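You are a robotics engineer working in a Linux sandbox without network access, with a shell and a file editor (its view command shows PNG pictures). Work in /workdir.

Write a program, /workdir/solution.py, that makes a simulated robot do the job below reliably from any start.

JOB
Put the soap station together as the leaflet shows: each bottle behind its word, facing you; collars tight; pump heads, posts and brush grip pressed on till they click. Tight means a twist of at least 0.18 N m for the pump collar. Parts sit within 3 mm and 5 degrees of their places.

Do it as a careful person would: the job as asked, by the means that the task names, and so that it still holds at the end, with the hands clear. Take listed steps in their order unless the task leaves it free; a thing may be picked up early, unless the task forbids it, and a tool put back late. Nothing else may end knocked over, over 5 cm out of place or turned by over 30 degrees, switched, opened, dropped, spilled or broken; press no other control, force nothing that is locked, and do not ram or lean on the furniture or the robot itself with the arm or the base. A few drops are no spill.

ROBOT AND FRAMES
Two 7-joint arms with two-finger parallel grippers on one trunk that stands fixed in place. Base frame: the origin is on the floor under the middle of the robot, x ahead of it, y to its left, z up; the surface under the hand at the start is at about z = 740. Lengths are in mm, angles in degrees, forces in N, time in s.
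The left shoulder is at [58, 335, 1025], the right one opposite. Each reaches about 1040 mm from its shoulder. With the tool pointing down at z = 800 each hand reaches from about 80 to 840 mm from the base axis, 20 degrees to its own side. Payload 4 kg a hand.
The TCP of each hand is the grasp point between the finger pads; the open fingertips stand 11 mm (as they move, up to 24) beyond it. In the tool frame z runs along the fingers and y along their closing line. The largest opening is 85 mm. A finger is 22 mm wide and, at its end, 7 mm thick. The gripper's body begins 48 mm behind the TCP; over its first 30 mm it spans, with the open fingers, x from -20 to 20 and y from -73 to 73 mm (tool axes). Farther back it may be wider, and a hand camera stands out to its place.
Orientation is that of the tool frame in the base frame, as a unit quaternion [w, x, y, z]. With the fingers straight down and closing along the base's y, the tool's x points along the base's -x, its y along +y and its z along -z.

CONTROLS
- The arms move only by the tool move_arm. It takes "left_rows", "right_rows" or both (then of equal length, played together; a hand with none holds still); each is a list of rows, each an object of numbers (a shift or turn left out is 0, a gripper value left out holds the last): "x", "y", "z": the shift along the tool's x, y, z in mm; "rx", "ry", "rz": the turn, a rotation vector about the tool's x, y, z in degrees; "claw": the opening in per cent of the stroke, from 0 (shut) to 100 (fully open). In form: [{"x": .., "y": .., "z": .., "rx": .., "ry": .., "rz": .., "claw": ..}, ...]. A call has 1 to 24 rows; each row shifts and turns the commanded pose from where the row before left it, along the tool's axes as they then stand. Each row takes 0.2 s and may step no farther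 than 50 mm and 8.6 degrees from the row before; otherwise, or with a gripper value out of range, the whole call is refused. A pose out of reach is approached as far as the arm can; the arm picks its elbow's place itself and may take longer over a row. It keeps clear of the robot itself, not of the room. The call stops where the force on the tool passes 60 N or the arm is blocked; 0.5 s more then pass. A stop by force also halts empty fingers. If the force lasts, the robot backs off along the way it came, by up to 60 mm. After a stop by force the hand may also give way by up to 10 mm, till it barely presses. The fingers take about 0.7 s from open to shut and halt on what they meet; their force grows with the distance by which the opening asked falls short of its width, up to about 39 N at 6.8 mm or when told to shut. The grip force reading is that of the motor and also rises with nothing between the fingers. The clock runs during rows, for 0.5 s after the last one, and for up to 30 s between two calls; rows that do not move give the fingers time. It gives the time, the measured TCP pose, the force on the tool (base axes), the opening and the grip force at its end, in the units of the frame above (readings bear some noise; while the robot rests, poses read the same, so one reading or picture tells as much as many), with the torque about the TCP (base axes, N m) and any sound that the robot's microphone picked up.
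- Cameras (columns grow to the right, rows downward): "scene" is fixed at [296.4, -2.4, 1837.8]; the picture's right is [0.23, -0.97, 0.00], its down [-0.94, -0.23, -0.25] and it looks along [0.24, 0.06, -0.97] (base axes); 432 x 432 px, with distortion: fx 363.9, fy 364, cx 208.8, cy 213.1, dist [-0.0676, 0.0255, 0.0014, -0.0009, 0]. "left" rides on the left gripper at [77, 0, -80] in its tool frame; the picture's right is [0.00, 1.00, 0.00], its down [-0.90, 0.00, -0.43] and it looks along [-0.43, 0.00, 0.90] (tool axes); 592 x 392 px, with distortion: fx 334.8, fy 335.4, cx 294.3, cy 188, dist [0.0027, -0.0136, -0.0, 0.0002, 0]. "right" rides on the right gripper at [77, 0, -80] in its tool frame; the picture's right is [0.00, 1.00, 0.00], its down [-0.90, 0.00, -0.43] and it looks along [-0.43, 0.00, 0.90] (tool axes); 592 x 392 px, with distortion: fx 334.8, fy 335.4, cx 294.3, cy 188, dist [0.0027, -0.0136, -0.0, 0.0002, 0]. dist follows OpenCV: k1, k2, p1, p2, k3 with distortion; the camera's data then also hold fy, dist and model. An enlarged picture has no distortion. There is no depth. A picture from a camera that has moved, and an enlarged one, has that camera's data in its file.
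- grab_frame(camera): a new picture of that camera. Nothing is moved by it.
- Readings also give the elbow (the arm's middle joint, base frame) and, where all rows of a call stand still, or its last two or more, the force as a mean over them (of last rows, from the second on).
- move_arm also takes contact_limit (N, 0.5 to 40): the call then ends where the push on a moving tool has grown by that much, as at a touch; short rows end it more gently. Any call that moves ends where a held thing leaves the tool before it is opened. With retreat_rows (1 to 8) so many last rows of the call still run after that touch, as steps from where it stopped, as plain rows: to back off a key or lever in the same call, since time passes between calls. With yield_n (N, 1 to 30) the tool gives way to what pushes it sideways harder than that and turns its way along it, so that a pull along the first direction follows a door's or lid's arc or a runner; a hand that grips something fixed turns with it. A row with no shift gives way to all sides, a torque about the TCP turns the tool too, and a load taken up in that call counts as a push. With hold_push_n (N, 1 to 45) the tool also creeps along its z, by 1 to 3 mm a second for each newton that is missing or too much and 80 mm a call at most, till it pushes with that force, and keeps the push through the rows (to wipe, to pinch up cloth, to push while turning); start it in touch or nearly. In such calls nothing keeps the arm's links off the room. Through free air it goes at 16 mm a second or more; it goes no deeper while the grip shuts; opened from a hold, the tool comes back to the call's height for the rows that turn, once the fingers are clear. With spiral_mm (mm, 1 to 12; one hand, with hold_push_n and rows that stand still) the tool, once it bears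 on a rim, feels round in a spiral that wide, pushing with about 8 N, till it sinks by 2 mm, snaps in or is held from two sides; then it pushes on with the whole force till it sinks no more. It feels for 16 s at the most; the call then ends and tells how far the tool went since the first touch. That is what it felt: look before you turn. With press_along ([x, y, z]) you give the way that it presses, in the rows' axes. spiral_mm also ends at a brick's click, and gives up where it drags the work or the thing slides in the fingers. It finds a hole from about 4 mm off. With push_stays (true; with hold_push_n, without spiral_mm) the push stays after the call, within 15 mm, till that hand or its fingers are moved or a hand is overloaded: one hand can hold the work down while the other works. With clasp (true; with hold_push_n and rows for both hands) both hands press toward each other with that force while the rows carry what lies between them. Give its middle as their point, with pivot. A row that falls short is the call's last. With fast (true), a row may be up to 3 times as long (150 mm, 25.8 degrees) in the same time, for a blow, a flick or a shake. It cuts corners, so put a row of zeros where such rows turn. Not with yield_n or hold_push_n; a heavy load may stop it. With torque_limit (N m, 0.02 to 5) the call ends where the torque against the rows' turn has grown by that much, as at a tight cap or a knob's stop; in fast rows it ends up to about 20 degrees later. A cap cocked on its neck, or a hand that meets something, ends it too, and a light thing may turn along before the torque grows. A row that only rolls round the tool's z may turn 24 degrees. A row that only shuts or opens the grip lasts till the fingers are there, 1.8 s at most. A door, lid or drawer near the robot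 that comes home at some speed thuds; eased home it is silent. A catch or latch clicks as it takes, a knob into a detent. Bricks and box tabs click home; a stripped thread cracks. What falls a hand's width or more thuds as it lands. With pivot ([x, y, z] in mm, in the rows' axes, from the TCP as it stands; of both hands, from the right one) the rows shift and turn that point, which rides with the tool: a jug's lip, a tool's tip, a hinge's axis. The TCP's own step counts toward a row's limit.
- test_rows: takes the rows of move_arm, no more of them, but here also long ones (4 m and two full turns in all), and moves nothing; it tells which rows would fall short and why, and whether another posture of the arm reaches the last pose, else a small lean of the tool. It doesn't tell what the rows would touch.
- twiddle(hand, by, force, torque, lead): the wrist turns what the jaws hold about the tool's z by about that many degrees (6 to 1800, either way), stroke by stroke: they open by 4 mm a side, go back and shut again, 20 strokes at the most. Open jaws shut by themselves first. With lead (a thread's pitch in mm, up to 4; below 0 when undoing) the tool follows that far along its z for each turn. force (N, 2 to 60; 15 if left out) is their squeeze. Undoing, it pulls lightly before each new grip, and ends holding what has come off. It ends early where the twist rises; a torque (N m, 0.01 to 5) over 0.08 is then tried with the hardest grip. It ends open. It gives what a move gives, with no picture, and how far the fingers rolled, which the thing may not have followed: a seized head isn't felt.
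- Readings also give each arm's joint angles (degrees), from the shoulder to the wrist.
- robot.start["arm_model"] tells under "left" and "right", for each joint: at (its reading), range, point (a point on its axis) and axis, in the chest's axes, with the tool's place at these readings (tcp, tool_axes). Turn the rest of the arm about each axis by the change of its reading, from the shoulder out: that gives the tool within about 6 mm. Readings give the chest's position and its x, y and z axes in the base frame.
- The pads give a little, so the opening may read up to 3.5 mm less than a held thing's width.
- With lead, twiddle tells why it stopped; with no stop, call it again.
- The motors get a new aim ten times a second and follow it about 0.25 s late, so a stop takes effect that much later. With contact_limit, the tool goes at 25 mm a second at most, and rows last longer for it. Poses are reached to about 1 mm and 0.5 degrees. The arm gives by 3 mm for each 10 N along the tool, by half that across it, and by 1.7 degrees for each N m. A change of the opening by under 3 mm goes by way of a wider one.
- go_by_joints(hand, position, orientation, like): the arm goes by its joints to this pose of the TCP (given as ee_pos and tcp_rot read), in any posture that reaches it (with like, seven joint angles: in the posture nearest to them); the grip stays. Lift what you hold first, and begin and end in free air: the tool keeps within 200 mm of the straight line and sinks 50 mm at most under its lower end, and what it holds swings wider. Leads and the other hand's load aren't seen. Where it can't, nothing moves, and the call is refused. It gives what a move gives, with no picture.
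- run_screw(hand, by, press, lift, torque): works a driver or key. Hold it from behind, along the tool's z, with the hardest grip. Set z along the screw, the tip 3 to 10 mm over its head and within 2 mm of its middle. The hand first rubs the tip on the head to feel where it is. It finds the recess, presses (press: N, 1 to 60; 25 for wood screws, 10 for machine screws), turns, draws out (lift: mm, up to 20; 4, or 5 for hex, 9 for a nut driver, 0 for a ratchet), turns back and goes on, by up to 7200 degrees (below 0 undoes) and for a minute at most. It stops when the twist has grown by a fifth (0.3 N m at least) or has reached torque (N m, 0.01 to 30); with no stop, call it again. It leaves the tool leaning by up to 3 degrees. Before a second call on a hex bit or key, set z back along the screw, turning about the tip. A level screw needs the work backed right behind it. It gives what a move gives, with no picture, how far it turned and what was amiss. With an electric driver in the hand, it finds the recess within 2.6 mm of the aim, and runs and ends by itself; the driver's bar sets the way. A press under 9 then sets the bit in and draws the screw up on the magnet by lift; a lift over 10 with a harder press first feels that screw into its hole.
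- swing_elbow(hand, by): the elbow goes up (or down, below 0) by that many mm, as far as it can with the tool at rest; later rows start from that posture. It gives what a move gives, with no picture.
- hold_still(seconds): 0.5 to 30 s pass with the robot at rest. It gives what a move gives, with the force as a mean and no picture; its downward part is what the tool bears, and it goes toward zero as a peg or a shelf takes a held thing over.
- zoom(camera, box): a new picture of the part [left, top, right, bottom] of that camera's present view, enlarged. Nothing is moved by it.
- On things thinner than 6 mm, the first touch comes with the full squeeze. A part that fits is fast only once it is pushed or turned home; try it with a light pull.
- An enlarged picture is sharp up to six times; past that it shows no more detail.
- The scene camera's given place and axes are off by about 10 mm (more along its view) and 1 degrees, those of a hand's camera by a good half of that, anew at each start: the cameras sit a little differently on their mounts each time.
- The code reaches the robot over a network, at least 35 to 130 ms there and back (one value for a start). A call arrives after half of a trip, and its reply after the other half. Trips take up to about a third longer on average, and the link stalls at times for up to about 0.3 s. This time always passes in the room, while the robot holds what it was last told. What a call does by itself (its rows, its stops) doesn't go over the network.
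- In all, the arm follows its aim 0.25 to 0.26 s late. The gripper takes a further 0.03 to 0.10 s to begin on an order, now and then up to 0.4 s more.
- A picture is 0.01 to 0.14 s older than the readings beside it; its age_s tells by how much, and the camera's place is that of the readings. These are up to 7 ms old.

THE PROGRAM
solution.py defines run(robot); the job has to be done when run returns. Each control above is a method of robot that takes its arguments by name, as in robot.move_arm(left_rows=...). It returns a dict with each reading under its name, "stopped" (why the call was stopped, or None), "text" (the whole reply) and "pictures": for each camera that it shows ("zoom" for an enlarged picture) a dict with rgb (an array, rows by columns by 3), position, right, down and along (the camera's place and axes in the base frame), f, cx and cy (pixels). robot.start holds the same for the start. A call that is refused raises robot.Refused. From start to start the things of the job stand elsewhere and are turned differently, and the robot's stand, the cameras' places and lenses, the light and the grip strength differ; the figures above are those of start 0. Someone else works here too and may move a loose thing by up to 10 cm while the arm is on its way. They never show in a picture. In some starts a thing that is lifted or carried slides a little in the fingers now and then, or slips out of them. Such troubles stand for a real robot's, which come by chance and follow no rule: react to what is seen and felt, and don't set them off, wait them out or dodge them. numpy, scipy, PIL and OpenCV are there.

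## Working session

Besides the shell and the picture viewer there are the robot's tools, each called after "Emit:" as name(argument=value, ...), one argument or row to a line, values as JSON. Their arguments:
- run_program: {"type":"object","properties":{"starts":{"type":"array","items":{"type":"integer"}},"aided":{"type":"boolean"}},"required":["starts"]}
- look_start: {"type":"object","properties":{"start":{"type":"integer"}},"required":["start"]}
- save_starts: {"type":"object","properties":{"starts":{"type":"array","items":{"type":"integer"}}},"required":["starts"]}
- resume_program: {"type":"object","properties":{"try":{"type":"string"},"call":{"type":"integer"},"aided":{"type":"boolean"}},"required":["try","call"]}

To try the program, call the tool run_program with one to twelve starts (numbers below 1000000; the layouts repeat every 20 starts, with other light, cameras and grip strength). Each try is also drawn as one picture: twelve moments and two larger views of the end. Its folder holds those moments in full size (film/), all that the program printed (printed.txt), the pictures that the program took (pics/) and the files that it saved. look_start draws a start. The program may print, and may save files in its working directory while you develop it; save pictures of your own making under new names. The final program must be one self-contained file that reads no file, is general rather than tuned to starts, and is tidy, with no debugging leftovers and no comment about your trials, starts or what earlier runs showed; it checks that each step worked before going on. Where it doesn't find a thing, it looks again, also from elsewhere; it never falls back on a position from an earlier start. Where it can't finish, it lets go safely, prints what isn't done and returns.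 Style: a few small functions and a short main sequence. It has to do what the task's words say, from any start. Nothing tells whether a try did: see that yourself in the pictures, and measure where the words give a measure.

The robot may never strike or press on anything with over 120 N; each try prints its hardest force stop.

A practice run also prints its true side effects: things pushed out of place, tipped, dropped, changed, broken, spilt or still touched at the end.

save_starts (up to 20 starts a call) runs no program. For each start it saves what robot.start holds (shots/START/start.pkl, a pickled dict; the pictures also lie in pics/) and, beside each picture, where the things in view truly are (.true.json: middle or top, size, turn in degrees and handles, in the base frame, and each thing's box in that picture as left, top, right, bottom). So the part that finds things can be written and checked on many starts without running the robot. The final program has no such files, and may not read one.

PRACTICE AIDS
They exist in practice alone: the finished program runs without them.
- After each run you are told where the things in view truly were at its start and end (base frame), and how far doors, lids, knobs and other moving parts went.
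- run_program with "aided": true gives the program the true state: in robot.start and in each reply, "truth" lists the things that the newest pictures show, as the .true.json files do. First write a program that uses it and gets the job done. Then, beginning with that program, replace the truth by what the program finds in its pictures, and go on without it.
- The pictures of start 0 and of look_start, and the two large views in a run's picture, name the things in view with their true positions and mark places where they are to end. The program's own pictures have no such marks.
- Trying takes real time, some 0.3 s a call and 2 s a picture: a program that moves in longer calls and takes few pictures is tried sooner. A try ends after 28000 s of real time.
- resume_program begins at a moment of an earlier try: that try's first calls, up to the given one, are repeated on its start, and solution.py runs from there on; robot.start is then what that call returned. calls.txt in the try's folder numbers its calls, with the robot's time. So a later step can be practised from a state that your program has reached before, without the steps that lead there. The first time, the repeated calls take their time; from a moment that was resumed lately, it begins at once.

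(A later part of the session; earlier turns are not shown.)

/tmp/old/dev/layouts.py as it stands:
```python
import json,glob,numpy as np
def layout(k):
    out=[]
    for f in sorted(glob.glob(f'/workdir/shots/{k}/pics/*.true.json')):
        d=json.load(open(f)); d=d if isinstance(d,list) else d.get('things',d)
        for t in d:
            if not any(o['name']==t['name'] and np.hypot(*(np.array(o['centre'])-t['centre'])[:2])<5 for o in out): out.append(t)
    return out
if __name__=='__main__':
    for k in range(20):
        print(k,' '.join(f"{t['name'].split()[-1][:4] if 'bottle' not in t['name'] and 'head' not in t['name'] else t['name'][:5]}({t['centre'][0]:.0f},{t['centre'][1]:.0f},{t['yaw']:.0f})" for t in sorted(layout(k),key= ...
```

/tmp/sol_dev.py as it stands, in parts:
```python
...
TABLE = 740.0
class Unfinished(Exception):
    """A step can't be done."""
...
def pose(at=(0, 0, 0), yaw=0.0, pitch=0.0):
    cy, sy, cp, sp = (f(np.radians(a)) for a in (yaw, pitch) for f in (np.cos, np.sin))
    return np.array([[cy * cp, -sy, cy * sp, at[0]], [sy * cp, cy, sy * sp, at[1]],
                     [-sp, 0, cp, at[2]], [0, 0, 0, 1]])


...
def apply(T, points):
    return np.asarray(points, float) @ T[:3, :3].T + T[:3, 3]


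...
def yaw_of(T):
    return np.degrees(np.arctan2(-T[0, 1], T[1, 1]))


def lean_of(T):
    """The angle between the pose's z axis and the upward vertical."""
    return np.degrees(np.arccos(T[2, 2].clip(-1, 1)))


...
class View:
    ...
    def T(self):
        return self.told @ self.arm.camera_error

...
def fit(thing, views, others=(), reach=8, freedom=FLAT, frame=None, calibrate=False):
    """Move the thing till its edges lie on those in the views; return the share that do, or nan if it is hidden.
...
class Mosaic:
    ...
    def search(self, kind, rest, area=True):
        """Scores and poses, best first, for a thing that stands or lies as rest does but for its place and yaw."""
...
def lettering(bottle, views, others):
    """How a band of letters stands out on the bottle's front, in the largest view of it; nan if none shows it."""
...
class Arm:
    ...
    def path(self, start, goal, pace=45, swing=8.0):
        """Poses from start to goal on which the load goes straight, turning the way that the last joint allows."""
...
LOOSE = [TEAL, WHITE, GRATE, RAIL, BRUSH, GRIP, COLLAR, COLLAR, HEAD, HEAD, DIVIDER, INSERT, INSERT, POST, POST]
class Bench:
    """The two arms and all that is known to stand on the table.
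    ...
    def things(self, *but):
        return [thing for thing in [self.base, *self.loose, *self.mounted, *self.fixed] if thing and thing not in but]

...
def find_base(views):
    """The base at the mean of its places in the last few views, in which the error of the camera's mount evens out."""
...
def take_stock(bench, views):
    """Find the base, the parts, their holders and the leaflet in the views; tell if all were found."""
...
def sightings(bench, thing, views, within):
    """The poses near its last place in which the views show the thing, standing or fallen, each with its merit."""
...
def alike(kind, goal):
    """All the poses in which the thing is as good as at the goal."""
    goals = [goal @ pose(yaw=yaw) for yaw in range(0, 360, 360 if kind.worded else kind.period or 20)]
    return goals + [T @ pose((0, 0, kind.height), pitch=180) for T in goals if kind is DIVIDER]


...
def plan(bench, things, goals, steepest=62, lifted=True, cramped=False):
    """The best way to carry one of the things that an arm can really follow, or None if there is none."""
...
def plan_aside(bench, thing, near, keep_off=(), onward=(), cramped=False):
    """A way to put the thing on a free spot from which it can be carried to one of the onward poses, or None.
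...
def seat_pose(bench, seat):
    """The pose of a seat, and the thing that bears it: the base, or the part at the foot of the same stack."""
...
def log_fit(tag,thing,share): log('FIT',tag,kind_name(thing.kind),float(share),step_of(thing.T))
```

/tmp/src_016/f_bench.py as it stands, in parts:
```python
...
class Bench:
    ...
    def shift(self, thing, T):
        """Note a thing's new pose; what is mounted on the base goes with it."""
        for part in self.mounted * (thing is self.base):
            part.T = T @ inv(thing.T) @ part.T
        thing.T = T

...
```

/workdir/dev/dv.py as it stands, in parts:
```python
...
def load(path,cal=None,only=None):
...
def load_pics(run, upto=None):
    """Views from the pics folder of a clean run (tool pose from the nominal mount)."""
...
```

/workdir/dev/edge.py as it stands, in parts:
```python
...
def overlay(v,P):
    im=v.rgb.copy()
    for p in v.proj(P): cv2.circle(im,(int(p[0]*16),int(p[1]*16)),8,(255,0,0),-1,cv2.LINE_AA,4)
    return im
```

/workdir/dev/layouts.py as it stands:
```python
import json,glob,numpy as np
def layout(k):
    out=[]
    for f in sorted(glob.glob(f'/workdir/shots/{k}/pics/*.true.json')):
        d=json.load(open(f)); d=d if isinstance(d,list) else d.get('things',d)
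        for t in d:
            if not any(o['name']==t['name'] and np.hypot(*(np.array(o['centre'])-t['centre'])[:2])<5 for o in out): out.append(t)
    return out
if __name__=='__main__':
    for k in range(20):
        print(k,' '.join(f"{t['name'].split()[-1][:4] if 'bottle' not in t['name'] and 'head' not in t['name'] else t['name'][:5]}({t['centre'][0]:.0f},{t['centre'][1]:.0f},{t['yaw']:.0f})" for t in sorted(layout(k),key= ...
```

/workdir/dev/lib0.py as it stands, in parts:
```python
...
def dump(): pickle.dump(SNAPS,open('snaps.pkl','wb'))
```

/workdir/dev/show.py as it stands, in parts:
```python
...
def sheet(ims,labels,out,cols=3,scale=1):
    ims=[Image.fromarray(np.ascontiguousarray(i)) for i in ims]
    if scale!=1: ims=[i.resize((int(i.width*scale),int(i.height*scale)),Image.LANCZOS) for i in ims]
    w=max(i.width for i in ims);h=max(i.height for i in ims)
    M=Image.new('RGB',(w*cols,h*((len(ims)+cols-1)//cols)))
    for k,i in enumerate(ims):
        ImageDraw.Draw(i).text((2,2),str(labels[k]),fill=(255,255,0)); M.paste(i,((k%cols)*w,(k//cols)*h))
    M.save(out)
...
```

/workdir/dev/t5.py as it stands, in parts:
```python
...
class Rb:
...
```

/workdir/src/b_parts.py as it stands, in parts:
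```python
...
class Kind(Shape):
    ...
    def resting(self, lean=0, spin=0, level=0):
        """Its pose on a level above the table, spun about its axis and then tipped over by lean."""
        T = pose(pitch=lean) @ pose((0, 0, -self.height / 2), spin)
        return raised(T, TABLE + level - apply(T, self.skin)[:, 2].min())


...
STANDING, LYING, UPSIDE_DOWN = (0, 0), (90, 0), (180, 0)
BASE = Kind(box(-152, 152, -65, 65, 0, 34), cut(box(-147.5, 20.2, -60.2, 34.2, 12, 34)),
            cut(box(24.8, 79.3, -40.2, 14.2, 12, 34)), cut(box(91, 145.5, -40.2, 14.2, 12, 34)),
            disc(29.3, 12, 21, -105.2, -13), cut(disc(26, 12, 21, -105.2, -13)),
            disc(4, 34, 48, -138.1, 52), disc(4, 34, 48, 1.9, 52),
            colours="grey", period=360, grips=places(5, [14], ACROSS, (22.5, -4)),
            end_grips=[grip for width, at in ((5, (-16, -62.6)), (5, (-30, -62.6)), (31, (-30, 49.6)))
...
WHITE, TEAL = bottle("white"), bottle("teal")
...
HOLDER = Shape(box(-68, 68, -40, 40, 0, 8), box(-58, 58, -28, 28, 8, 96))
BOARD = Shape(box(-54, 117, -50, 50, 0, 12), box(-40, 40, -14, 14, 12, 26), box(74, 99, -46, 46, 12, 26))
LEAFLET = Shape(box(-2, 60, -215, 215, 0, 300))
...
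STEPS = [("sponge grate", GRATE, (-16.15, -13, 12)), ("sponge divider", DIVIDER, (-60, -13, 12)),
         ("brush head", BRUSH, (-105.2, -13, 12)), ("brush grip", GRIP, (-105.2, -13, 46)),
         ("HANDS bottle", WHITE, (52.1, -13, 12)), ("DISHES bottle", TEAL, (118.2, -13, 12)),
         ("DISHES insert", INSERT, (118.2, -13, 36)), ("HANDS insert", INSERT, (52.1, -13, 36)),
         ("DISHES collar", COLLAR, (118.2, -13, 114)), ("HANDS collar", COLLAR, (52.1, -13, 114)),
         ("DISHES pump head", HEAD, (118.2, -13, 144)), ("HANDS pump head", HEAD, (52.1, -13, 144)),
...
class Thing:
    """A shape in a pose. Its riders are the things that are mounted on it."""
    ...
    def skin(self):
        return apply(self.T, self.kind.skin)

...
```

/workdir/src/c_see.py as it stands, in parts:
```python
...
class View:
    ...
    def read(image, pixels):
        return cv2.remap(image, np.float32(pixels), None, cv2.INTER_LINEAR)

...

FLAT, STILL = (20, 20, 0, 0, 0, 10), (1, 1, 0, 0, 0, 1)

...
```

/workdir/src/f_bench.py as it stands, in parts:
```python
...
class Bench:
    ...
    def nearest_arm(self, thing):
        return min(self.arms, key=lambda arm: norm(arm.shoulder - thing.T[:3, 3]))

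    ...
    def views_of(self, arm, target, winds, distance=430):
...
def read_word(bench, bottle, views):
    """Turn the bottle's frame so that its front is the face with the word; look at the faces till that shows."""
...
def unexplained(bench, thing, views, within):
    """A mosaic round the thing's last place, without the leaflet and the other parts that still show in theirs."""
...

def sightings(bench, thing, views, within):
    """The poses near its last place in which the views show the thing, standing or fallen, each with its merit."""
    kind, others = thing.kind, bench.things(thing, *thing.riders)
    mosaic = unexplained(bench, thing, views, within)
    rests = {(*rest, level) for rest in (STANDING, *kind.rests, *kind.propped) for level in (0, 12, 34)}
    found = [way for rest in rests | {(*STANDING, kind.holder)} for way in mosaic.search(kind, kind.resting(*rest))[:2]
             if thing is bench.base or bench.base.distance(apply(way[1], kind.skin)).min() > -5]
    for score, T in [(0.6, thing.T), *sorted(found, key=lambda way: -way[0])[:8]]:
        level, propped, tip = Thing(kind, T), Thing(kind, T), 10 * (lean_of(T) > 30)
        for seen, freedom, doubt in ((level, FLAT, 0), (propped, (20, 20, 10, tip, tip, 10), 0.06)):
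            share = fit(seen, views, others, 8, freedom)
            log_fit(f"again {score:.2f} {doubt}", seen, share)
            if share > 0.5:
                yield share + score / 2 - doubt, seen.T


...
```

View /tmp/m1.png

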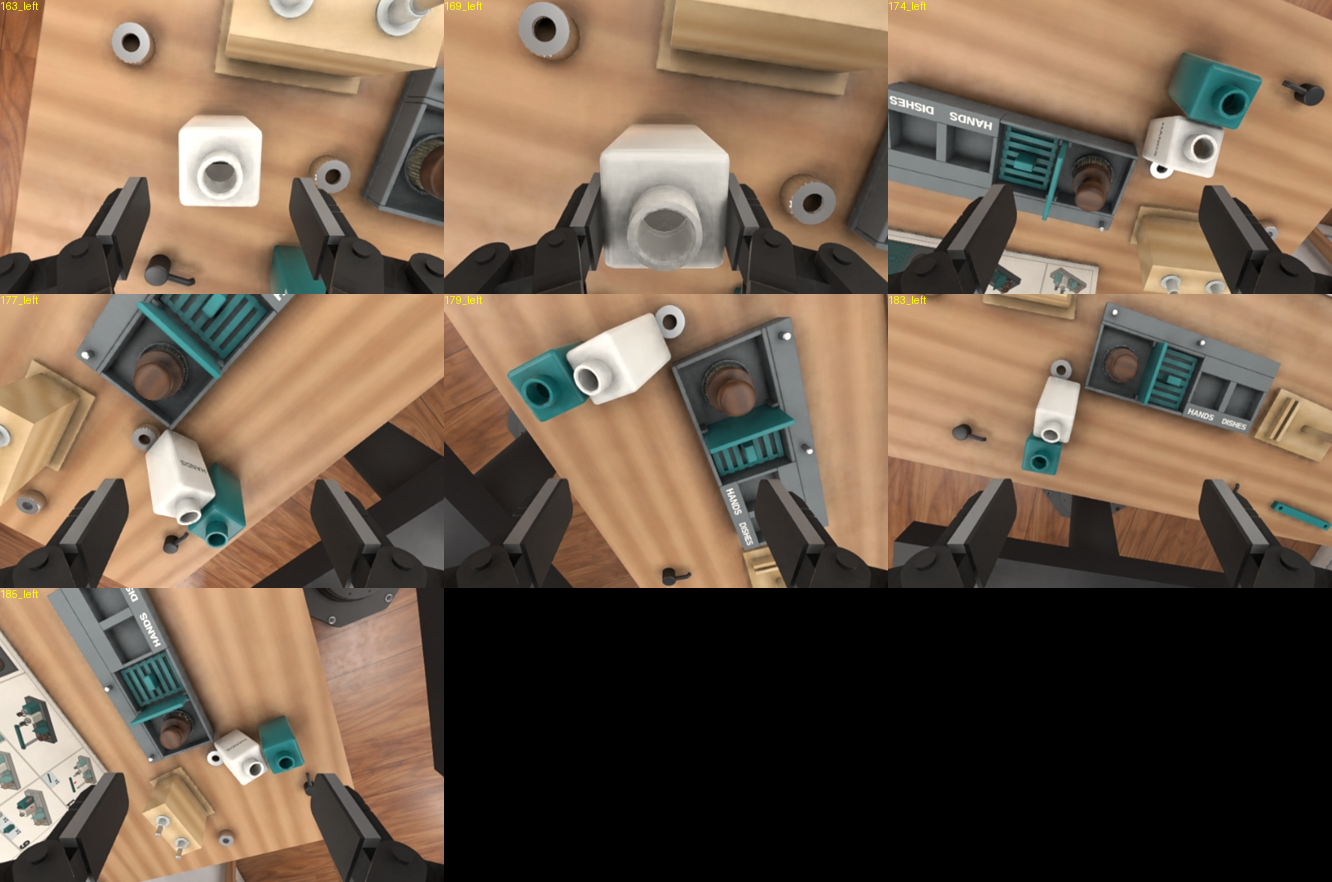

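```bash
cd /workdir && grep -l load_pics dev/*.py; for f in dev/t24.py dev/t25.py; do echo "== $f"; cat $f | head -50; done; echo; cat dev/t26.py | head -70; cat dev/xdrop.py; cat dev/xlib.py | head -60
```

```text
dev/dv.py
dev/t18.py
dev/t19.py
== dev/t24.py
# final offsets of the parts from their seats, from the last truth of each logged run
from dv import *
import collections
out=collections.defaultdict(list)
for p in sorted(glob.glob('/workdir/runs/0[12]*/snaps.pk')):
    S=[s for s in records(p) if 'pic' in s and s.get('truth')]
    if len(S)<70: continue
    for name,kind,seat in STEPS:
        for s in S[::-1]:
            b=[t for t in s['truth'] if t['name']=='soap station base']
            if not b: continue
            B=pose((*b[0]['centre'][:2],740),b[0]['yaw']); best=None
            for t in s['truth']:
                if NAMES.get(t['name']) is kind:
                    c=apply(inv(B),t['centre'])-seat-(0,-14.6*(kind is HEAD),kind.height/2)
                    if norm(c[:2])<8 and abs(c[2])<12: best=c,t
            if best: out[name].append((*best[0],wrap(best[1]['yaw']-b[0]['yaw']),best[1]['tilt'],int(p.split('start')[1].split('/')[0]))); break
for name,A in out.items():
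    A=np.array(A); r=norm(A[:,:2],axis=1); k=np.argsort(-r)[:3]; per=dict((n,k_.period) for n,k_,_ in STEPS)[name]
    y=abs((A[:,3]+90)%180-90) if per else 0*r
    print(f'{name:18}',len(A),'mean',A[:,:3].mean(0),'r',np.percentile(r,[50,90]),r[k],A[k,5].astype(int),'yaw',np.sort(y)[-2:],'tilt',np.sort(A[:,4])[-2:])
== dev/t25.py
import sys; sys.path.insert(0,'/workdir/dev')
from t5 import *
b=make(12)
for name,kind,seat in STEPS[:13]:
    t=next(t for t in b.loose if t.kind is kind); t.T=seat_pose(b,seat)[0]; b.loose.remove(t); b.mounted.append(t)
t=next(t for t in b.loose if t.kind is POST)
t.T=pose((623,-162,0),73)@POST.resting(90,0)
print('leaflet',step_of(b.fixed[-1].T),'post',step_of(t.T),'tip',apply(t.T,(0,0,118)))
up=tuple(t.T[2,:3].round(3))
def nm(k):
    try: return kind_name(k)
    except: return '?'
for hold,w in holds(POST,up,62):
    T=t.T@hold
    g={nm(o.kind):round(float(Thing(hand(w+16),T).gap([o])),1) for o in b.things(t)}
    g2=Thing(hand(w+6),T).gap(b.things(t))
    print(apply(hold,(0,0,fingertip(w)-6)).round(), slant(T), round(T[2,1],2), [round(a.strain(T),1) for a in b.arms], {k:v for k,v in g.items() if v<6}, round(float(g2),1))
goal=seat_pose(b,STEPS[13][2])[0]
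print(plan(b,[t],alike(POST,goal)), plan_aside(b,t,pose((430,goal[1,3]/2,0)),onward=alike(POST,goal)))

# collect (gen seed n) or replay (run [idx..]) fallen-part cases the planner cannot solve
import sys; sys.path.insert(0,'/workdir/dev')
from t5 import *
out=[]
def lg(*a):
    if a[0]=='PLAN': out.append(f"{a[1][:2]}{a[2][0]}{a[5]:.0f},{a[6]:.0f}>{a[-1]:.0f}/{a[3]:.1f}")
sol_dev.log=lg
def setup(k,i):
    b=make(k)
    for name,kind,seat in STEPS[:i]:
        t=next(t for t in b.loose if t.kind is kind); t.T=seat_pose(b,seat)[0]; b.loose.remove(t); b.mounted.append(t)
    t=next(t for t in b.loose if t.kind is STEPS[i][1])
    b.loose=[o for o in b.loose if o is t or o.kind is not t.kind]
    return b,t
def fake_aside(b,c):
    if not c: raise Unfinished()
    t=c.thing; t.T=c.goal
    if 5<lean_of(t.T)<35: t.T=pose((*t.T[:2,3],TABLE),yaw_of(t.T))
def fake_shift(b,t,goal,lift,within):
    if abs(step_of(inv(goal)@t.T)).max()<within: return True
    c=plan(b,[t],[goal],lifted=False,cramped=bool(t.riders))
    if not c: out.append('noreach'); raise Unfinished()
    out.append(str((goal-t.T)[:2,3].round())); t.shift(goal); return False
sol_dev.put_aside=fake_aside; sol_dev.put_on=lambda *a:None; sol_dev.shift_to=fake_shift; sol_dev.find_again=lambda *a:None
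def solve(b,t,i):
    out.clear()
    try:
        for m in range(8):
            if sol_dev.mount(b,*STEPS[i][1:]): return True
        out.append('LOOP')
    except Unfinished as e: out.append('FAIL')
    return False
def near(b,t): return {kind_name(o.kind):round(float(t.gap([o]))) for o in b.things(t) if t.gap([o])<25}
if __name__=='__main__':
  if sys.argv[1]=='gen':
    rng=np.random.default_rng(int(sys.argv[2])); bad=[]
    for n in range(int(sys.argv[3])):
        k=rng.choice([0,1,2,5,6,7,8,10,11,12,14,15,17,18]); i=rng.integers(15); b,t=setup(k,i); kind=t.kind
        R=[r for r in kind.rests if r not in((90,90),(90,-70)) and r[0]!=29 and (r!=(0,0) or len(kind.rests)==1 or rng.random()<.5)]; lean=R[rng.integers(len(R))]; a=t.T[:2,3]; g=seat_pose(b,STEPS[i][2])[0][:2,3]
        while True:
            p=a+(g-a)*rng.random()+rng.normal(0,50,2); t.T=pose((*p,0),rng.uniform(0,360))@kind.resting(*lean)
            if 0<t.gap(b.things(t))<20 and p[0]<b.fixed[-1].T[0,3]: break
        T=t.T.copy(); nr=near(b,t)
        if not solve(b,t,i): bad.append((k,i,T)); print(n,k,STEPS[i][0],lean,nr,*out,flush=True); pickle.dump(bad,open(f'/tmp/bad{sys.argv[2]}.pk','wb'))
  else:
    bad=[c for f in sorted(glob.glob('/tmp/bad*.pk')) for c in pickle.load(open(f,'rb'))]; ok=0
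    for n,(k,i,T) in list(enumerate(bad))[int(sys.argv[2])::int(sys.argv[3])]:
        b,t=setup(k,i); t.T=T; nr=near(b,t); t0=time.time(); rel=(inv(b.base.T)@T@[0,0,t.kind.height/2,1])[:2].round(); r=solve(b,t,i); ok+=r
        print(n,k,STEPS[i][0],round(lean_of(T)),rel,nr,f'{time.time()-t0:.0f}s',*out,flush=True)


# drop test: open the fingers somewhere on a carry; go on with the independent steps after a failure
_rng = np.random.default_rng(int(time.time() * 1000) % 100000)
_DROP = {'p': {GRATE: .3, DIVIDER: .5, BRUSH: .4, GRIP: .5, WHITE: .25, TEAL: .25, INSERT: .5, COLLAR: .5, HEAD: .6, POST: .5, RAIL: .5}, 'seen': set()}
_travel = Bench.travel
def _drop_travel(self, arm, goal, opening=None):
    t = arm.load
    if t and t.kind in _DROP['p'] and t not in _DROP['seen']:
        _DROP['seen'].add(t)
        if _rng.random() < _DROP['p'][t.kind]:
            up, *W = self.route(arm, goal); f = _rng.uniform(0.05, 1.0)
            arm.move(up, 30)
            n = max(2, int(len(W) * f)); rows = rows_through([arm.aim, *W[:n]])
            rows[max(0, n - 2)]['claw'] = min(100, (t.kind.width + 25) / 0.85)
            arm.play(rows); arm.note(arm.robot.hold_still(seconds=1.5))
            log('DROPPED', kind_name(t.kind), t.T[:3, 3], float(f))
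            arm.load = None
            raise Lost(t)
    _travel(self, arm, goal, opening)
Bench.travel = _drop_travel
def assemble(bench, todo):
    survey(bench); face_base(bench); bad = []
    for name, kind, seat in list(todo):
        if seat[:2] in bad or kind is RAIL and any(b[1] == 52 for b in bad): continue
        log("STEP", name)
        try:
            persist(bench, mount, kind, seat)
            if kind is HEAD: persist(bench, point_spout, bench.mounted[-1])
            if kind is COLLAR: persist(bench, tighten, bench.mounted[-1])
        except Unfinished as e:
            log('FAILED', name, e); print('FAILED', name, e); bad.append(seat[:2]); bench.missing.clear()
            for t in bench.loose:
                if t.kind is kind and t in _DROP['seen']: bench.loose.remove(t); bench.fixed += [t] * int(t.skin[:, 2].min() < TABLE + 13); break
    todo.clear()


def dev_bench(robot, run):
    """bench from truth + calibration of an earlier run"""
    bench = Bench(robot)
    for arm in bench.arms:
        l = [l for l in open(f'/workdir/runs/{run}/log.txt') if 'calibrate ' + arm.side in l][-1]
        arm.camera_error = nudge(np.array(l.split('[')[2].split(']')[0].split(), float))
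    truth = {}
    for arm in bench.arms:
        arm.grip(arm.opening + 10 if arm.opening > 1 else 0)
        arm.move(raised(arm.aim, max(0, 1060 - arm.T[2, 3])))
    for arm in bench.arms: bench.park(arm)
    views = []
    for arm in bench.arms:
        for at in ((560, arm.sign * 300, TABLE), (560, 0, TABLE)):
            for wind in (40, 220):
                views += bench.views_of(arm, at, [wind])
                for t in _S['truth']:
                    if t['name'] in _N: truth[t['name'], tuple(np.round(np.array(t['centre']) / 10))] = t
        arm.mount = nudge(step_of(np.mean(arm.mounts, axis=0)))
    things = []
    for t in truth.values():
        k = _N[t['name']]; T = pose((*t['centre'][:2], t['centre'][2] - (24 if k is BASE else k.height / 2)), t['yaw'] if k.period else 0)
        if k is HEAD: T = T @ pose((0, 14.6, 0))
        if not any(o.kind is k and norm(o.T[:3, 3] - T[:3, 3]) < 6 for o in things): things.append(Thing(k, T))
    bench.base = next(t for t in things if t.kind is BASE); things.remove(bench.base)
    on = lambda t: FOOTPRINT.distance(apply(inv(bench.base.T), [[*t.T[:2, 3], TABLE + 9]]))[0] < 0
    bench.mounted = sorted([t for t in things if on(t)], key=lambda t: t.T[2, 3]); bench.loose = [t for t in things if not on(t)]
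    mosaic = Mosaic(views, *BOUNDS); bare, area = mosaic.table()
    bench.fixed = [leaflet(mosaic, bare, bench.base)]; bench.spots = free_spots(mosaic, bare, things)
    log('dev bench', [kind_name(t.kind) for t in bench.mounted], [kind_name(t.kind) for t in bench.loose])
    return bench
def tr(robot, side, *names):
    robot.grab_frame(camera=side); log('TRUTH', [(t['name'], t['centre'], t['yaw'], t['tilt']) for t in _S['truth'] if t['name'] in names and t['centre'][2] > 790])
```

```bash
cd /workdir && cat dev/t19.py; echo ======; cat dev/t5.py; echo ======; cat dev/xhem2.py; echo =====; cat src/z_dev.py; cat build.sh; ls runs/038_start620/pics/*.png | xargs -n1 basename | tr '\n' ' '; nproc
```

```text
from dv import *
V,arms=load_pics('028_start236',27)
class B(Bench):
    def __init__(s): s.base=None; s.loose=[]; s.mounted=[]; s.fixed=[]
b=B(); S=V[:19]
for side in arms: calibrate(arms[side],[v for v in S if v.side==side])
print(take_stock(b,S))
w=[t for t in b.loose if t.kind is WHITE][0]; print(w.T[:3,3],yaw_of(w.T))
for yaw in (0,90,180,270):
    f=Thing(WHITE,w.T@pose(yaw=yaw))
    print(round(yaw_of(f.T)),[(v.n,round(float(m),3)) for v in V for m in [lettering(f,[v],b.things(w))] if m==m])
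ims=[];names=[]
for v in V:
    p=v.project(apply(w.T,(0,0,55)))
    if 0<p[0]<592 and 0<p[1]<392: ims.append(overlay(v,[w],2,b.things(w),crop=240)); names.append(v.n)
sheet(ims,names,'/tmp/m.png',6)
======
# offline planner test on the true layouts
import sys; sys.path.insert(0,'/workdir/dev')
from dv import *
from layouts import layout
class Rb:
    start={'chest position':[0,0,1025],'arm_model':{s:{'point':[0,[58,335*g,0]]} for s,g in(('left',1),('right',-1))},'t':0,
      **{s+k:v for s,g in(('left',1),('right',-1)) for k,v in(('_tcp_rot',[0,0,1,0]),('_ee_pos',[400,400*g,1050]),('_grip_width',85),('_joint angles',[0]*6+[100]))}}
    def test_rows(s,**k): return {'text':'ok'}
def make(k):
    b=Bench(Rb()); L=layout(k); th=true_things(L)
    th=sorted(th,key=lambda t:([BASE]+LOOSE).index(t.kind))
    for t in th: t.T[2,3]=TABLE+t.kind.holder
    b.base,*b.loose=th; b.mounted=b.base.riders
    edge=max([b.base.T[0,3]+(110 if abs(abs(yaw_of(b.base.T))-90)<30 else 200)]+[t.T[0,3]+50 for t in b.loose if abs(t.T[1,3]-b.base.T[1,3]+30)<210])
    b.fixed=[holder(HOLDER,INSERT,th),holder(BOARD,POST,th),Thing(LEAFLET,pose((edge-10,b.base.T[1,3],TABLE),pitch=25))]
    for f in sorted(glob.glob('/workdir/runs/01[3-9]*/log.txt')+glob.glob('/workdir/runs/0[2-9]*/log.txt')):
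        if int(f.split('start')[1].split('/')[0])%20==k:
            for l in open(f):
                if ' leaflet (' in l:
                    w=l.split(); c=complex(w[2]); b.fixed[-1].T=pose((c.real,c.imag,TABLE),float(w[3]),25)
    X,Y=np.meshgrid(np.arange(-290,90,2)+10*round(b.base.T[0,3]/10),np.arange(-540,500,2)+10*round(b.base.T[1,3]/10)); b.spots=(X+1j*Y).ravel()
    return b
Bench.park=lambda s,a:None
if __name__=='__main__':
  out=[]
  def lg(*a):
      if a[0]=='PLAN': out.append(f"{a[1][:4]}:{a[2][0]}{a[5]:.0f},{a[6]:.0f}/{a[3]:.1f}")
  sol_dev.log=lg
  for k in map(int,sys.argv[1:] or range(20)):
    b=make(k); t0=time.time(); out.clear()
    def do(c): c.thing.T=c.goal; b.active=c.arm; c.arm.aim=raised(c.goal@c.hold,100)
    try:
      if abs(wrap(yaw_of(b.base.T)+90))>12:
        pivot,home,ground=plan_turn(b); poses=[pose(pivot,yaw_of(b.base.T)),pose(pivot,-90),pose(home,-90)]; out.append(f'pivot{poses[0][:2,3]-b.base.T[:2,3]}')
        for t in b.loose:
            if not t.kind.holder and clearance(t.skin,ground).min()<8: do(plan_aside(b,t,t.T,ground))
        for g in poses:
            if abs(step_of(inv(g)@b.base.T)).max()>4:
                c=plan(b,[b.base],[g],lifted=False)
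                if c: do(c)
                else: out.append('NOBASE'); b.base.T=g
        out.append('|')
      for name,kind,seat in STEPS:
        parts=[t for t in b.loose if t.kind is kind]
        for n in range(3):
            goal=seat_pose(b,seat)[0]; c=plan(b,parts,alike(kind,goal))
            if c or n==2: break
            out.append('RELAY '+name); do(plan_aside(b,parts[0],pose((430,goal[1,3]/2,0)),onward=alike(kind,goal)))
        if not c: raise Unfinished(name)
        do(c); t=c.thing
        b.loose.remove(t); b.mounted.append(t)
        if kind is COLLAR:
            if not plan(b,[t],[t.T],0,False): out.append('NOTWIDDLE')
            t.T=raised(t.T,-5)
    except Unfinished as e: out.append('FAIL '+str(e))
    print(k,f'{time.time()-t0:.0f}s',' '.join(o for o in out if ':' not in o or float(o.split('/')[1].split('!')[0])>1.2 or o[:4] in('BASE','WHIT','TEAL')),flush=True)
======


# practice only: leave parts lying against the base
_rng = np.random.default_rng(int(time.time() * 1000) % 100000)
_holds = holds
def _leave(bench, kind, rest, u, v, yaw):
    t = next(t for t in bench.loose if t.kind is kind)
    side = np.array([np.sign(u), 0, 0]) if abs(u) > 152 else np.array([0, np.sign(v), 0])
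    for d in range(0, 120):
        T = bench.base.T @ pose(np.array([u, v, -TABLE]) + side * d, yaw) @ kind.resting(*rest)
        if Thing(kind, T).gap([Thing(FOOTPRINT, bench.base.T)]) > 3: break
    if Thing(kind, T).gap(bench.things(t)) < 2: return log('SKIP blocked', kind_name(kind))
    for h in (8, 20, 35, 50):
        goals = [raised(T, h) @ pose(yaw=y) for y in range(0, 360, kind.period or 20)]
        c = plan(bench, [t], goals)
        if c: break
    else: return log('SKIP', kind_name(kind))
    take(bench, c); arm = c.arm
    bench.travel(arm, raised(c.goal, 50) @ inv(arm.held)); arm.move(c.goal @ inv(arm.held), 8, contact_limit=4)
    release(arm, t); t.T = T
    log('DROPPED', kind_name(kind), t.T[:3, 3], float(h))
    bench.missing.add(t)
    return True
def assemble(bench, todo):
    global holds
    survey(bench); face_base(bench); r = _rng.uniform
    forced = False
    if forced:
        def holds(kind, up, steepest, cramped):
            if kind in (POST, INSERT, RAIL) and _F.get('on') and _F['thing'].T is _F.get('T'):
                plain = {tuple(h.round(1).flat) for h, w in _holds(kind, up, steepest, False)}
                return [(h, w) for h, w in _holds(kind, up, steepest, True) if tuple(h.round(1).flat) not in plain and norm(apply(h, (0, 0, 18)) - kind.middle) > 47] if cramped else _holds(kind, up, steepest, False)
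            return _holds(kind, up, steepest, cramped)
    where = {"sponge divider": [(LYING, r(-60, 100), -66, r(-8, 8))] * (not forced),
             "HANDS insert": [((83.4, 0), r(-120, -60), s, r(-15, 15) + y) for s in (-66, 66) for y in (0, 180)],
             "HANDS collar": [(LYING, r(-120, -20), s, y) for s in (-66, 66) for y in (0, 180)] * (not forced),
             "left post": [(LYING, r(-100, -20), -66, r(-4, 4) + y) for y in (0, 180)],
             "right post": [(LYING, r(60, 130), s, r(-14, 14) + y) for s in (66, -66) for y in (0, 180)],
             "cloth rail": [(STANDING, r(-100, 0), -66, r(-6, 6)), (STANDING, r(0, 100), -66, r(-6, 6))]}
    only = 'HANDS insert' if bench.base.T[1, 3] > 120 else 'right post' if bench.base.T[0, 3] < 600 else 'cloth rail'
    where = {only: where[only]}
    for name, kind, seat in list(todo):
        log("STEP", name)
        try:
            try: left = any(_leave(bench, kind, *w) for w in where.get(name, []))
            except Lost as lost: left = False; bench.missing.add(lost.thing)
            if forced and left:
                t = bench.missing.pop(); find_again(bench, t); _F.update(on=1, thing=t, T=t.T)
                c = plan_aside(bench, t, pose((430, 0, TABLE)), onward=alike(kind, seat_pose(bench, seat)[0]), cramped=True); _F.clear()
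                if c:
                    log('FORCED', kind_name(kind), apply(c.hold, (0, 0, 18)), c.width)
                    try: put_aside(bench, c)
                    except Lost as lost: bench.missing.add(lost.thing)
            if forced and name in ("left post", "cloth rail"):
                log('FORCED base'); shift_to(bench, bench.base, plan_retreat(bench, Thing(COLLAR, bench.base.T @ pose((0, 85 if name == "left post" else -85, 0)))), 0, 4)
            if name in ("DISHES pump head", "HANDS pump head") and only == 'cloth rail':
                keep = BASE.end_grips; BASE.end_grips = keep[4:] if name[0] == 'D' else keep[2:4]; holds.cache_clear()
                try: log('FORCED base', name); shift_to(bench, bench.base, bench.base.T @ pose((0, -25 if name[0] == 'D' else 25, 0)), 0, 4)
                except Unfinished as e: log('SKIP base', e)
                BASE.end_grips = keep; holds.cache_clear()
            persist(bench, mount, kind, seat)
            if kind is HEAD: persist(bench, point_spout, bench.mounted[-1])
            if kind is COLLAR: persist(bench, tighten, bench.mounted[-1])
        except Unfinished as e:
            log('FAILED', name, e); print('FAILED', name, e); break
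    todo.clear()
_F = {}
=====


import pickle, time
np.set_printoptions(precision=1, suppress=True, linewidth=200)
_LOG = open('log.txt', 'w'); _SN = []; _S = dict(t=0, truth=None, tag='')
def log(*a): print(f"{_S['t']:4.0f}", *[f'{x:.2f}' if isinstance(x, float) else x for x in a], file=_LOG, flush=True)
def kind_name(k): return next(n for n, v in globals().items() if v is k)
def log_reply(arm, r):
    _S['t'] = r['t']; s = arm.side
    extra = [l for l in r['text'].split('\n') if not l.startswith(('t:', 'right_', 'left_', 'chest', 'left joints', 'right joints'))]
    log('   ', s[0], arm.T[:3, 3], 'F', np.array(r[s + '_force']), 'w', arm.opening, 'j', np.round(arm.joints).astype(int), extra or '')
def log_picture(arm, pic):
    _SN.append(dict(tag=_S['tag'], side=arm.side, pic=pic, T=arm.T.copy(), w=arm.opening, truth=_S['truth'], cal=arm.camera_error.copy(), t=_S['t']))
    with open('snaps.pk', 'ab') as f: pickle.dump(_SN[-1], f)
    log('picture', len(_SN) - 1)
_N = {'soap station base': BASE, 'sponge grate': GRATE, 'sponge divider': DIVIDER, 'brush head': BRUSH, 'brush grip': GRIP, 'white soap bottle': WHITE, 'teal soap bottle': TEAL, 'pump insert': INSERT, 'pump collar': COLLAR, 'pump head': HEAD, 'rail post': POST, 'cloth rail': RAIL}
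def log_fit(tag, thing, share):
    k = thing.kind; c = apply(thing.T, (0, -14.6 * (k is HEAD), k.height / 2))
    tr = [t for s in (_SN if tag in ('survey', 'word') and len(_SN) < 40 else _SN[-1:]) for t in s['truth'] or [] if _N.get(t['name']) is k]
    t = min(tr, key=lambda t: norm(c - t['centre'])) if tr else None
    log('FIT', tag, kind_name(k), f'{share:.2f}', c, f'yaw {yaw_of(thing.T):.1f} tilt {np.degrees(np.arccos(np.clip(thing.T[2, 2], -1, 1))):.1f}', *(['| off', c - t['centre'], 'true yaw', t['yaw'], 'tilt', t['tilt']] if t else []))
    with open('snaps.pk', 'ab') as f: pickle.dump(dict(fit=tag, kind=kind_name(k), T=thing.T.copy(), share=share, n=len(_SN) - 1), f)
class _Spy:
    def __init__(s, r): s.r = r; s.start = r.start; s.Refused = r.Refused
    def __getattr__(s, n):
        def f(**kw):
            r = getattr(s.r, n)(**kw)
            if n == 'grab_frame': _S['truth'] = r.get('truth')
            return r
        return f
_run = run
def run(robot):
    t0 = time.process_time(); _run(_Spy(robot)); log('cpu', time.process_time() - t0)
#!/bin/bash
cd /workdir; cat src/[a-z]_*.py > solution.py; python -m pyflakes solution.py 2>/dev/null; python -c "import ast;ast.parse(open('solution.py').read())"; wc -l solution.py
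000_left.png 000_right.png 000_scene.png 002_left.png 004_right.png 008_left.png 012_left.png 014_left.png 017_left.png 019_left.png 022_left.png 025_left.png 029_left.png 031_left.png 034_left.png 038_right.png 041_right.png 043_right.png 046_right.png 049_right.png 053_right.png 055_right.png 059_right.png 066_right.png 071_right.png 075_right.png 082_right.png 088_right.png 093_right.png 097_right.png 103_right.png 110_left.png 114_left.png 116_left.png 118_left.png 123_left.png 128_left.png 132_left.png 138_left.png 143_left.png 148_left.png 152_left.png 163_left.png 169_left.png 174_left.png 177_left.png 179_left.png 183_left.png 185_left.png 2
```

```bash
cd /workdir && cat > dev/t27.py <<'E'
# 620: bottle leaning on the other one
import sys; sys.path.insert(0,'/workdir/dev')
from t5 import *
import os
V,arms=load_pics('038_start620'); S=[v for v in V if int(v.n)<=59]
b=Bench(Rb())
if os.path.exists('/tmp/c620.pk'):
    cal,Ts,fixed,b.spots=pickle.load(open('/tmp/c620.pk','rb'))
    for s in arms: arms[s].camera_error=cal[s]
    b.base,*b.loose=[Thing(k,T) for k,T in zip([BASE]+LOOSE,Ts)]; b.mounted=b.base.riders; b.fixed=[Thing(k,T) for k,T in zip((HOLDER,BOARD,LEAFLET),fixed)]
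else:
    lg=sol_dev.log; sol_dev.log=lambda *a:None
    for s in arms:
        own=[v for v in S if v.side==s]; base=find_base(own); print([fit(base,own,reach=r,calibrate=True) for r in (36,24,12,4)])
    print(take_stock(b,S)); sol_dev.log=lg
    pickle.dump(({s:arms[s].camera_error for s in arms},[t.T for t in [b.base]+b.loose],[t.T for t in b.fixed],b.spots),open('/tmp/c620.pk','wb'))
for name,kind,seat in STEPS[:4]:
    t=next(t for t in b.loose if t.kind is kind); t.T=seat_pose(b,seat)[0]; b.loose.remove(t); b.mounted.append(t)
w=next(t for t in b.loose if t.kind is WHITE); w.T=pose((540,200,780),0)
W=[v for v in V if int(v.n)>=174]
sol_dev.log_fit=lambda tag,t,s: print(tag,round(float(s),2),apply(t.T,t.kind.middle).round(),round(lean_of(t.T)))
t0=time.time(); F=list(sightings(b,w,W[:3],200)); print(time.time()-t0)
if F:
    m,w.T=max(F,key=lambda f:f[0]); print(m,apply(w.T,w.kind.middle),lean_of(w.T),w.T[2,:3])
    print([lettering(Thing(WHITE,w.T@pose(yaw=y)),W[:3],b.things(w)) for y in (0,90,180,270)])
    w.T=w.T@pose(yaw=90*np.nanargmax([lettering(Thing(WHITE,w.T@pose(yaw=y)),W[:3],b.things(w)) for y in (0,90,180,270)]))
    print(plan(b,[w],alike(WHITE,seat_pose(b,STEPS[4][2])[0])))
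    print(plan_aside(b,w,pose((430,0,TABLE)),onward=alike(WHITE,seat_pose(b,STEPS[4][2])[0])))
    sheet([overlay(v,[w],2,b.things(w),crop=400) for v in W[:3]],['']*3,'/tmp/m.png',3)
E
python dev/t27.py
```

```text
[np.float64(0.8250759878419452), np.float64(0.8256573947408421), np.float64(0.8244414044687642), np.float64(0.8259613923088616)]
[np.float64(0.8378140149845748), np.float64(0.8393565447333627), np.float64(0.8392857142857143), np.float64(0.8403880070546738)]
True
again 0.60 0 0.23 [538. 200. 835.] 0
again 0.60 0.06 0.22 [538. 200. 835.] 0
again 0.26 0 0.31 [499. 213. 795.] 0
again 0.26 0.06 0.33 [499. 212. 797.] 0
again 0.16 0 0.3 [503. 211. 807.] 0
again 0.16 0.06 0.29 [503. 211. 804.] 0
again 0.11 0 0.35 [506. 204. 772.] 90
again 0.11 0.06 0.33 [506. 204. 774.] 92
again 0.11 0 0.21 [481. 209. 806.] 90
again 0.11 0.06 0.3 [481. 209. 803.] 90
again 0.11 0 0.3 [506. 208. 784.] 90
again 0.11 0.06 0.38 [508. 208. 782.] 96
again 0.11 0 0.4 [518. 209. 766.] 90
again 0.11 0.06 0.41 [518. 209. 768.] 87
again 0.10 0 0.27 [480. 217. 800.] 90
again 0.10 0.06 0.27 [480. 217. 800.] 89
again 0.10 0 0.39 [506. 209. 772.] 90
again 0.10 0.06 0.41 [506. 209. 770.] 94
3.329409599304199
```

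```bash
cd /workdir && python - <<'E'
p='src/f_bench.py'; s=open(p).read()
old=s[s.index('def sightings('):]
new='''def tipped(thing, leans):
    """The thing's poses when it is tipped about its top by each of the leans, to all sides."""
    top = pose((*apply(thing.T, thing.kind.middle)[:2], thing.skin[:, 2].max()), yaw_of(thing.T))
    return [top @ pose(yaw=side, pitch=lean) @ pose(yaw=-side) @ inv(top) @ thing.T
            for lean in leans for side in range(0, 360, 45)]


def sightings(bench, thing, views, within, leans):
    """The poses near its last place in which the views show the thing, standing or fallen, each with its merit."""
    kind, others = thing.kind, bench.things(thing, *thing.riders)
    mosaic = unexplained(bench, thing, views, within)
    rests = {(*rest, level) for rest in (STANDING, *kind.rests, *kind.propped) for level in (0, 12, 34)}
    found = [way for rest in rests | {(*STANDING, kind.holder)} for way in mosaic.search(kind, kind.resting(*rest))[:2]
             if thing is bench.base or bench.base.distance(apply(way[1], kind.skin)).min() > -5]
    for score, T in [(0.6, thing.T), *sorted(found, key=lambda way: -way[0])[:8]]:
        guesses = [(T, FLAT, 0), (T, PROPPED if lean_of(T) > 5 else LEVEL, 0.06)]
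        guesses += [(guess, PROPPED, 0.12) for guess in tipped(Thing(kind, T), leans) if thing is not bench.base]
        for guess, freedom, doubt in guesses:
            seen = Thing(kind, guess)
            share = fit(seen, views, others, 8, freedom)
            log_fit(f"again {score:.2f} {doubt}", seen, share) if doubt < 0.1 or share > 0.5 else 0
            if share > 0.5:
                yield share + score / 2 - doubt, seen.T


def find_again(bench, thing):
    """Look for a thing that was moved or dropped, ever farther round where it was last seen."""
    at, views, found = np.r_[thing.T[:2, 3], TABLE], [], []
    for winds, distance, within, leans, enough in (((40, 155, 270), 330, 200, (), 0.7),
                                                   ((220, 90), 450, 400, (12, 26), 0.55)):
        views += bench.views_of(bench.nearest_arm(thing), at, winds, distance)
        found += sightings(bench, thing, views, within, leans)
        merit, T = max(found, key=lambda way: way[0], default=(0, None))
        if merit > enough:
            thing.shift(T)
            if thing.kind.worded and thing.upright:
                read_word(bench, thing, views)
            return
    raise Unfinished("I lost sight of a part")
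'''
open(p,'w').write(s.replace(old,new))
p='src/c_see.py'
import glob
for p in glob.glob('src/*.py'):
    s=open(p).read()
    if 'FLAT, STILL = ' in s:
        open(p,'w').write(s.replace("FLAT, STILL = (20, 20, 0, 0, 0, 10), (1, 1, 0, 0, 0, 1)","STILL, FLAT = (1, 1, 0, 0, 0, 1), (20, 20, 0, 0, 0, 10)\nLEVEL, PROPPED = (20, 20, 10, 0, 0, 10), (20, 20, 10, 10, 10, 10)"))
E
sed -i 's/F=list(sightings(b,w,W\[:3\],200))/F=list(sightings(b,w,W,400,(12,26)))/' dev/t27.py; python dev/t27.py | tail -40
```

```text
again 0.60 0 0.2 [538. 200. 835.] 0
again 0.60 0.06 0.21 [538. 200. 835.] 0
again 0.30 0 0.35 [496. 212. 795.] 0
again 0.30 0.06 0.35 [497. 212. 797.] 0
again 0.30 0.12 0.9 [516. 213. 801.] 23
again 0.21 0 0.32 [505. 211. 807.] 0
again 0.21 0.06 0.34 [505. 211. 803.] 0
again 0.13 0 0.21 [480. 216. 800.] 90
again 0.13 0.06 0.23 [480. 215. 804.] 89
again 0.12 0 0.25 [480. 210. 806.] 90
again 0.12 0.06 0.27 [481. 209. 804.] 87
again 0.12 0 0.36 [516. 213. 800.] 90
again 0.12 0.06 0.38 [516. 213. 799.] 90
again 0.12 0 0.34 [507. 211. 772.] 90
again 0.12 0.06 0.36 [507. 211. 772.] 94
again 0.11 0 0.41 [519. 210. 766.] 90
again 0.11 0.06 0.41 [518. 211. 767.] 82
again 0.10 0 0.32 [507. 211. 784.] 90
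again 0.10 0.06 0.36 [507. 213. 781.] 95
23.901081323623657
0.9270005647748737 [516.05 212.76 801.35] 23.263616041582793 [0.39 0.   0.92]
[np.float64(0.21513204574584943), np.float64(0.0015728950500495387), nan, nan]
test left 12 ok
PLAN WHITE left 1.54 tilts 23 0 winds 197.14 123.16 to [609.49 -22.5  837.97] 0.00
<sol_dev.Carry object at 0x7fa934d9dd10>
test left 10 ok
PLAN WHITE left 0.36 tilts 8 15 winds 197.05 191.92 to [433.13  -1.81 828.27] 0.00
<sol_dev.Carry object at 0x7fa931899f50>
```

```bash
cd /workdir && for f in dev/t1[0-7].py dev/t2[0-3].py dev/drops.py; do echo "$f: $(head -1 $f | cut -c1-120) | $(grep -c sightings $f)"; done; cat dev/drops.py; du -sh runs; df -h . | tail -1
```

```text
dev/t10.py: # compare shape variants on recorded close views | 0
dev/t11.py: # offline slide estimation: writes /tmp/slides_N.pk | 0
dev/t12.py: import sys; sys.path.insert(0,'/workdir/dev') | 0
dev/t13.py: # offline planner test with fallen parts: t13.py seed n | 0
dev/t14.py: import sys; sys.path.insert(0,'/workdir/dev') | 0
dev/t15.py: # things that were moved by someone: LOST right after a failed refit | 0
dev/t16.py: import glob,re,collections,numpy as np | 0
dev/t17.py: import glob,re,collections,numpy as np | 0
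dev/t20.py: # lettering statistics over logged runs | 0
dev/t21.py: from dv import * | 0
dev/t22.py: from dv import * | 0
dev/t23.py: # calibration stress test: t23.py part sigma | 0
dev/drops.py: # summary of drops in a drop-test run | 0
# summary of drops in a drop-test run
import sys,glob,re,pickle
sys.path.insert(0,'/workdir/dev')
from dv import *
for d in sorted(glob.glob(f'/workdir/runs/{sys.argv[1]}*')):
    L=open(d+'/log.txt').read().split('\n'); P=[r for r in records(d+'/snaps.pk') if 'pic' in r]
    print('==',d[-8:])
    for i,l in enumerate(L):
        if 'DROPPED' in l or 'left the tool' in l and 'DROPPED' not in L[i+2]+L[i+1]+L[i+3]:
            t=float(l.split()[0]); end=next((m for m in L[i:] if ' STEP ' in m or 'FAILED' in m or ' cpu ' in m),L[-2]); t1=float(end.split()[0])
            kn=next(m for m in L[i:] if 'LOST' in m).split()[2]; k=getattr(sol_dev,kn)
            tr={(tuple(x['centre']),x['tilt']) for p in [p for p in P if t<=p['t']<=t1][:3] for x in p['truth'] or [] if NAMES.get(x['name']) is k}
            seg=[m for m in L[i:] if m and m.split()[0].isdigit() and float(m.split()[0])<=t1]
            print(re.sub(' +',' ',l)[:58],'->',[(tuple(int(v) for v in c),a) for c,a in tr][:2],f'{t1-t:.0f}s', 'plans',sum('PLAN' in m for m in seg),'lost',sum('LOST' in m for m in seg),'FAIL' if 'FAILED' in end else 'ok')
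4.8G	runs
/dev/vda        252G  6.3G   75G   8% /
```

```bash
cd /workdir && for r in 11 16; do sed -i -E "s/share = fit\(seen, views, others, [^,]+, freedom\)/share = fit(seen, views, others, 8 if doubt < 0.1 else $r, freedom)/" src/f_bench.py; echo reach $r; python dev/t27.py | grep -E "^again [0-9.]+ 0.12|^[0-9]"; done
```

```text
reach 11
again 0.30 0.12 0.85 [516. 213. 801.] 23
again 0.30 0.12 0.89 [516. 213. 801.] 23
again 0.21 0.12 0.6 [517. 213. 803.] 21
24.11990189552307
0.9233232801896271 [516.02 212.76 801.39] 23.299259720536284 [0.4  0.   0.92]
reach 16
again 0.30 0.12 0.9 [516. 213. 801.] 23
again 0.30 0.12 0.9 [516. 213. 801.] 23
again 0.30 0.12 0.9 [516. 213. 801.] 23
again 0.30 0.12 0.6 [516. 211. 802.] 24
again 0.30 0.12 0.9 [516. 213. 801.] 23
again 0.21 0.12 0.9 [516. 213. 801.] 23
again 0.21 0.12 0.9 [516. 213. 801.] 23
again 0.21 0.12 0.9 [516. 213. 801.] 23
again 0.21 0.12 0.86 [516. 213. 801.] 23
33.07098126411438
0.9278035669279784 [516.04 212.76 801.36] 23.26548129277783 [0.39 0.   0.92]
```

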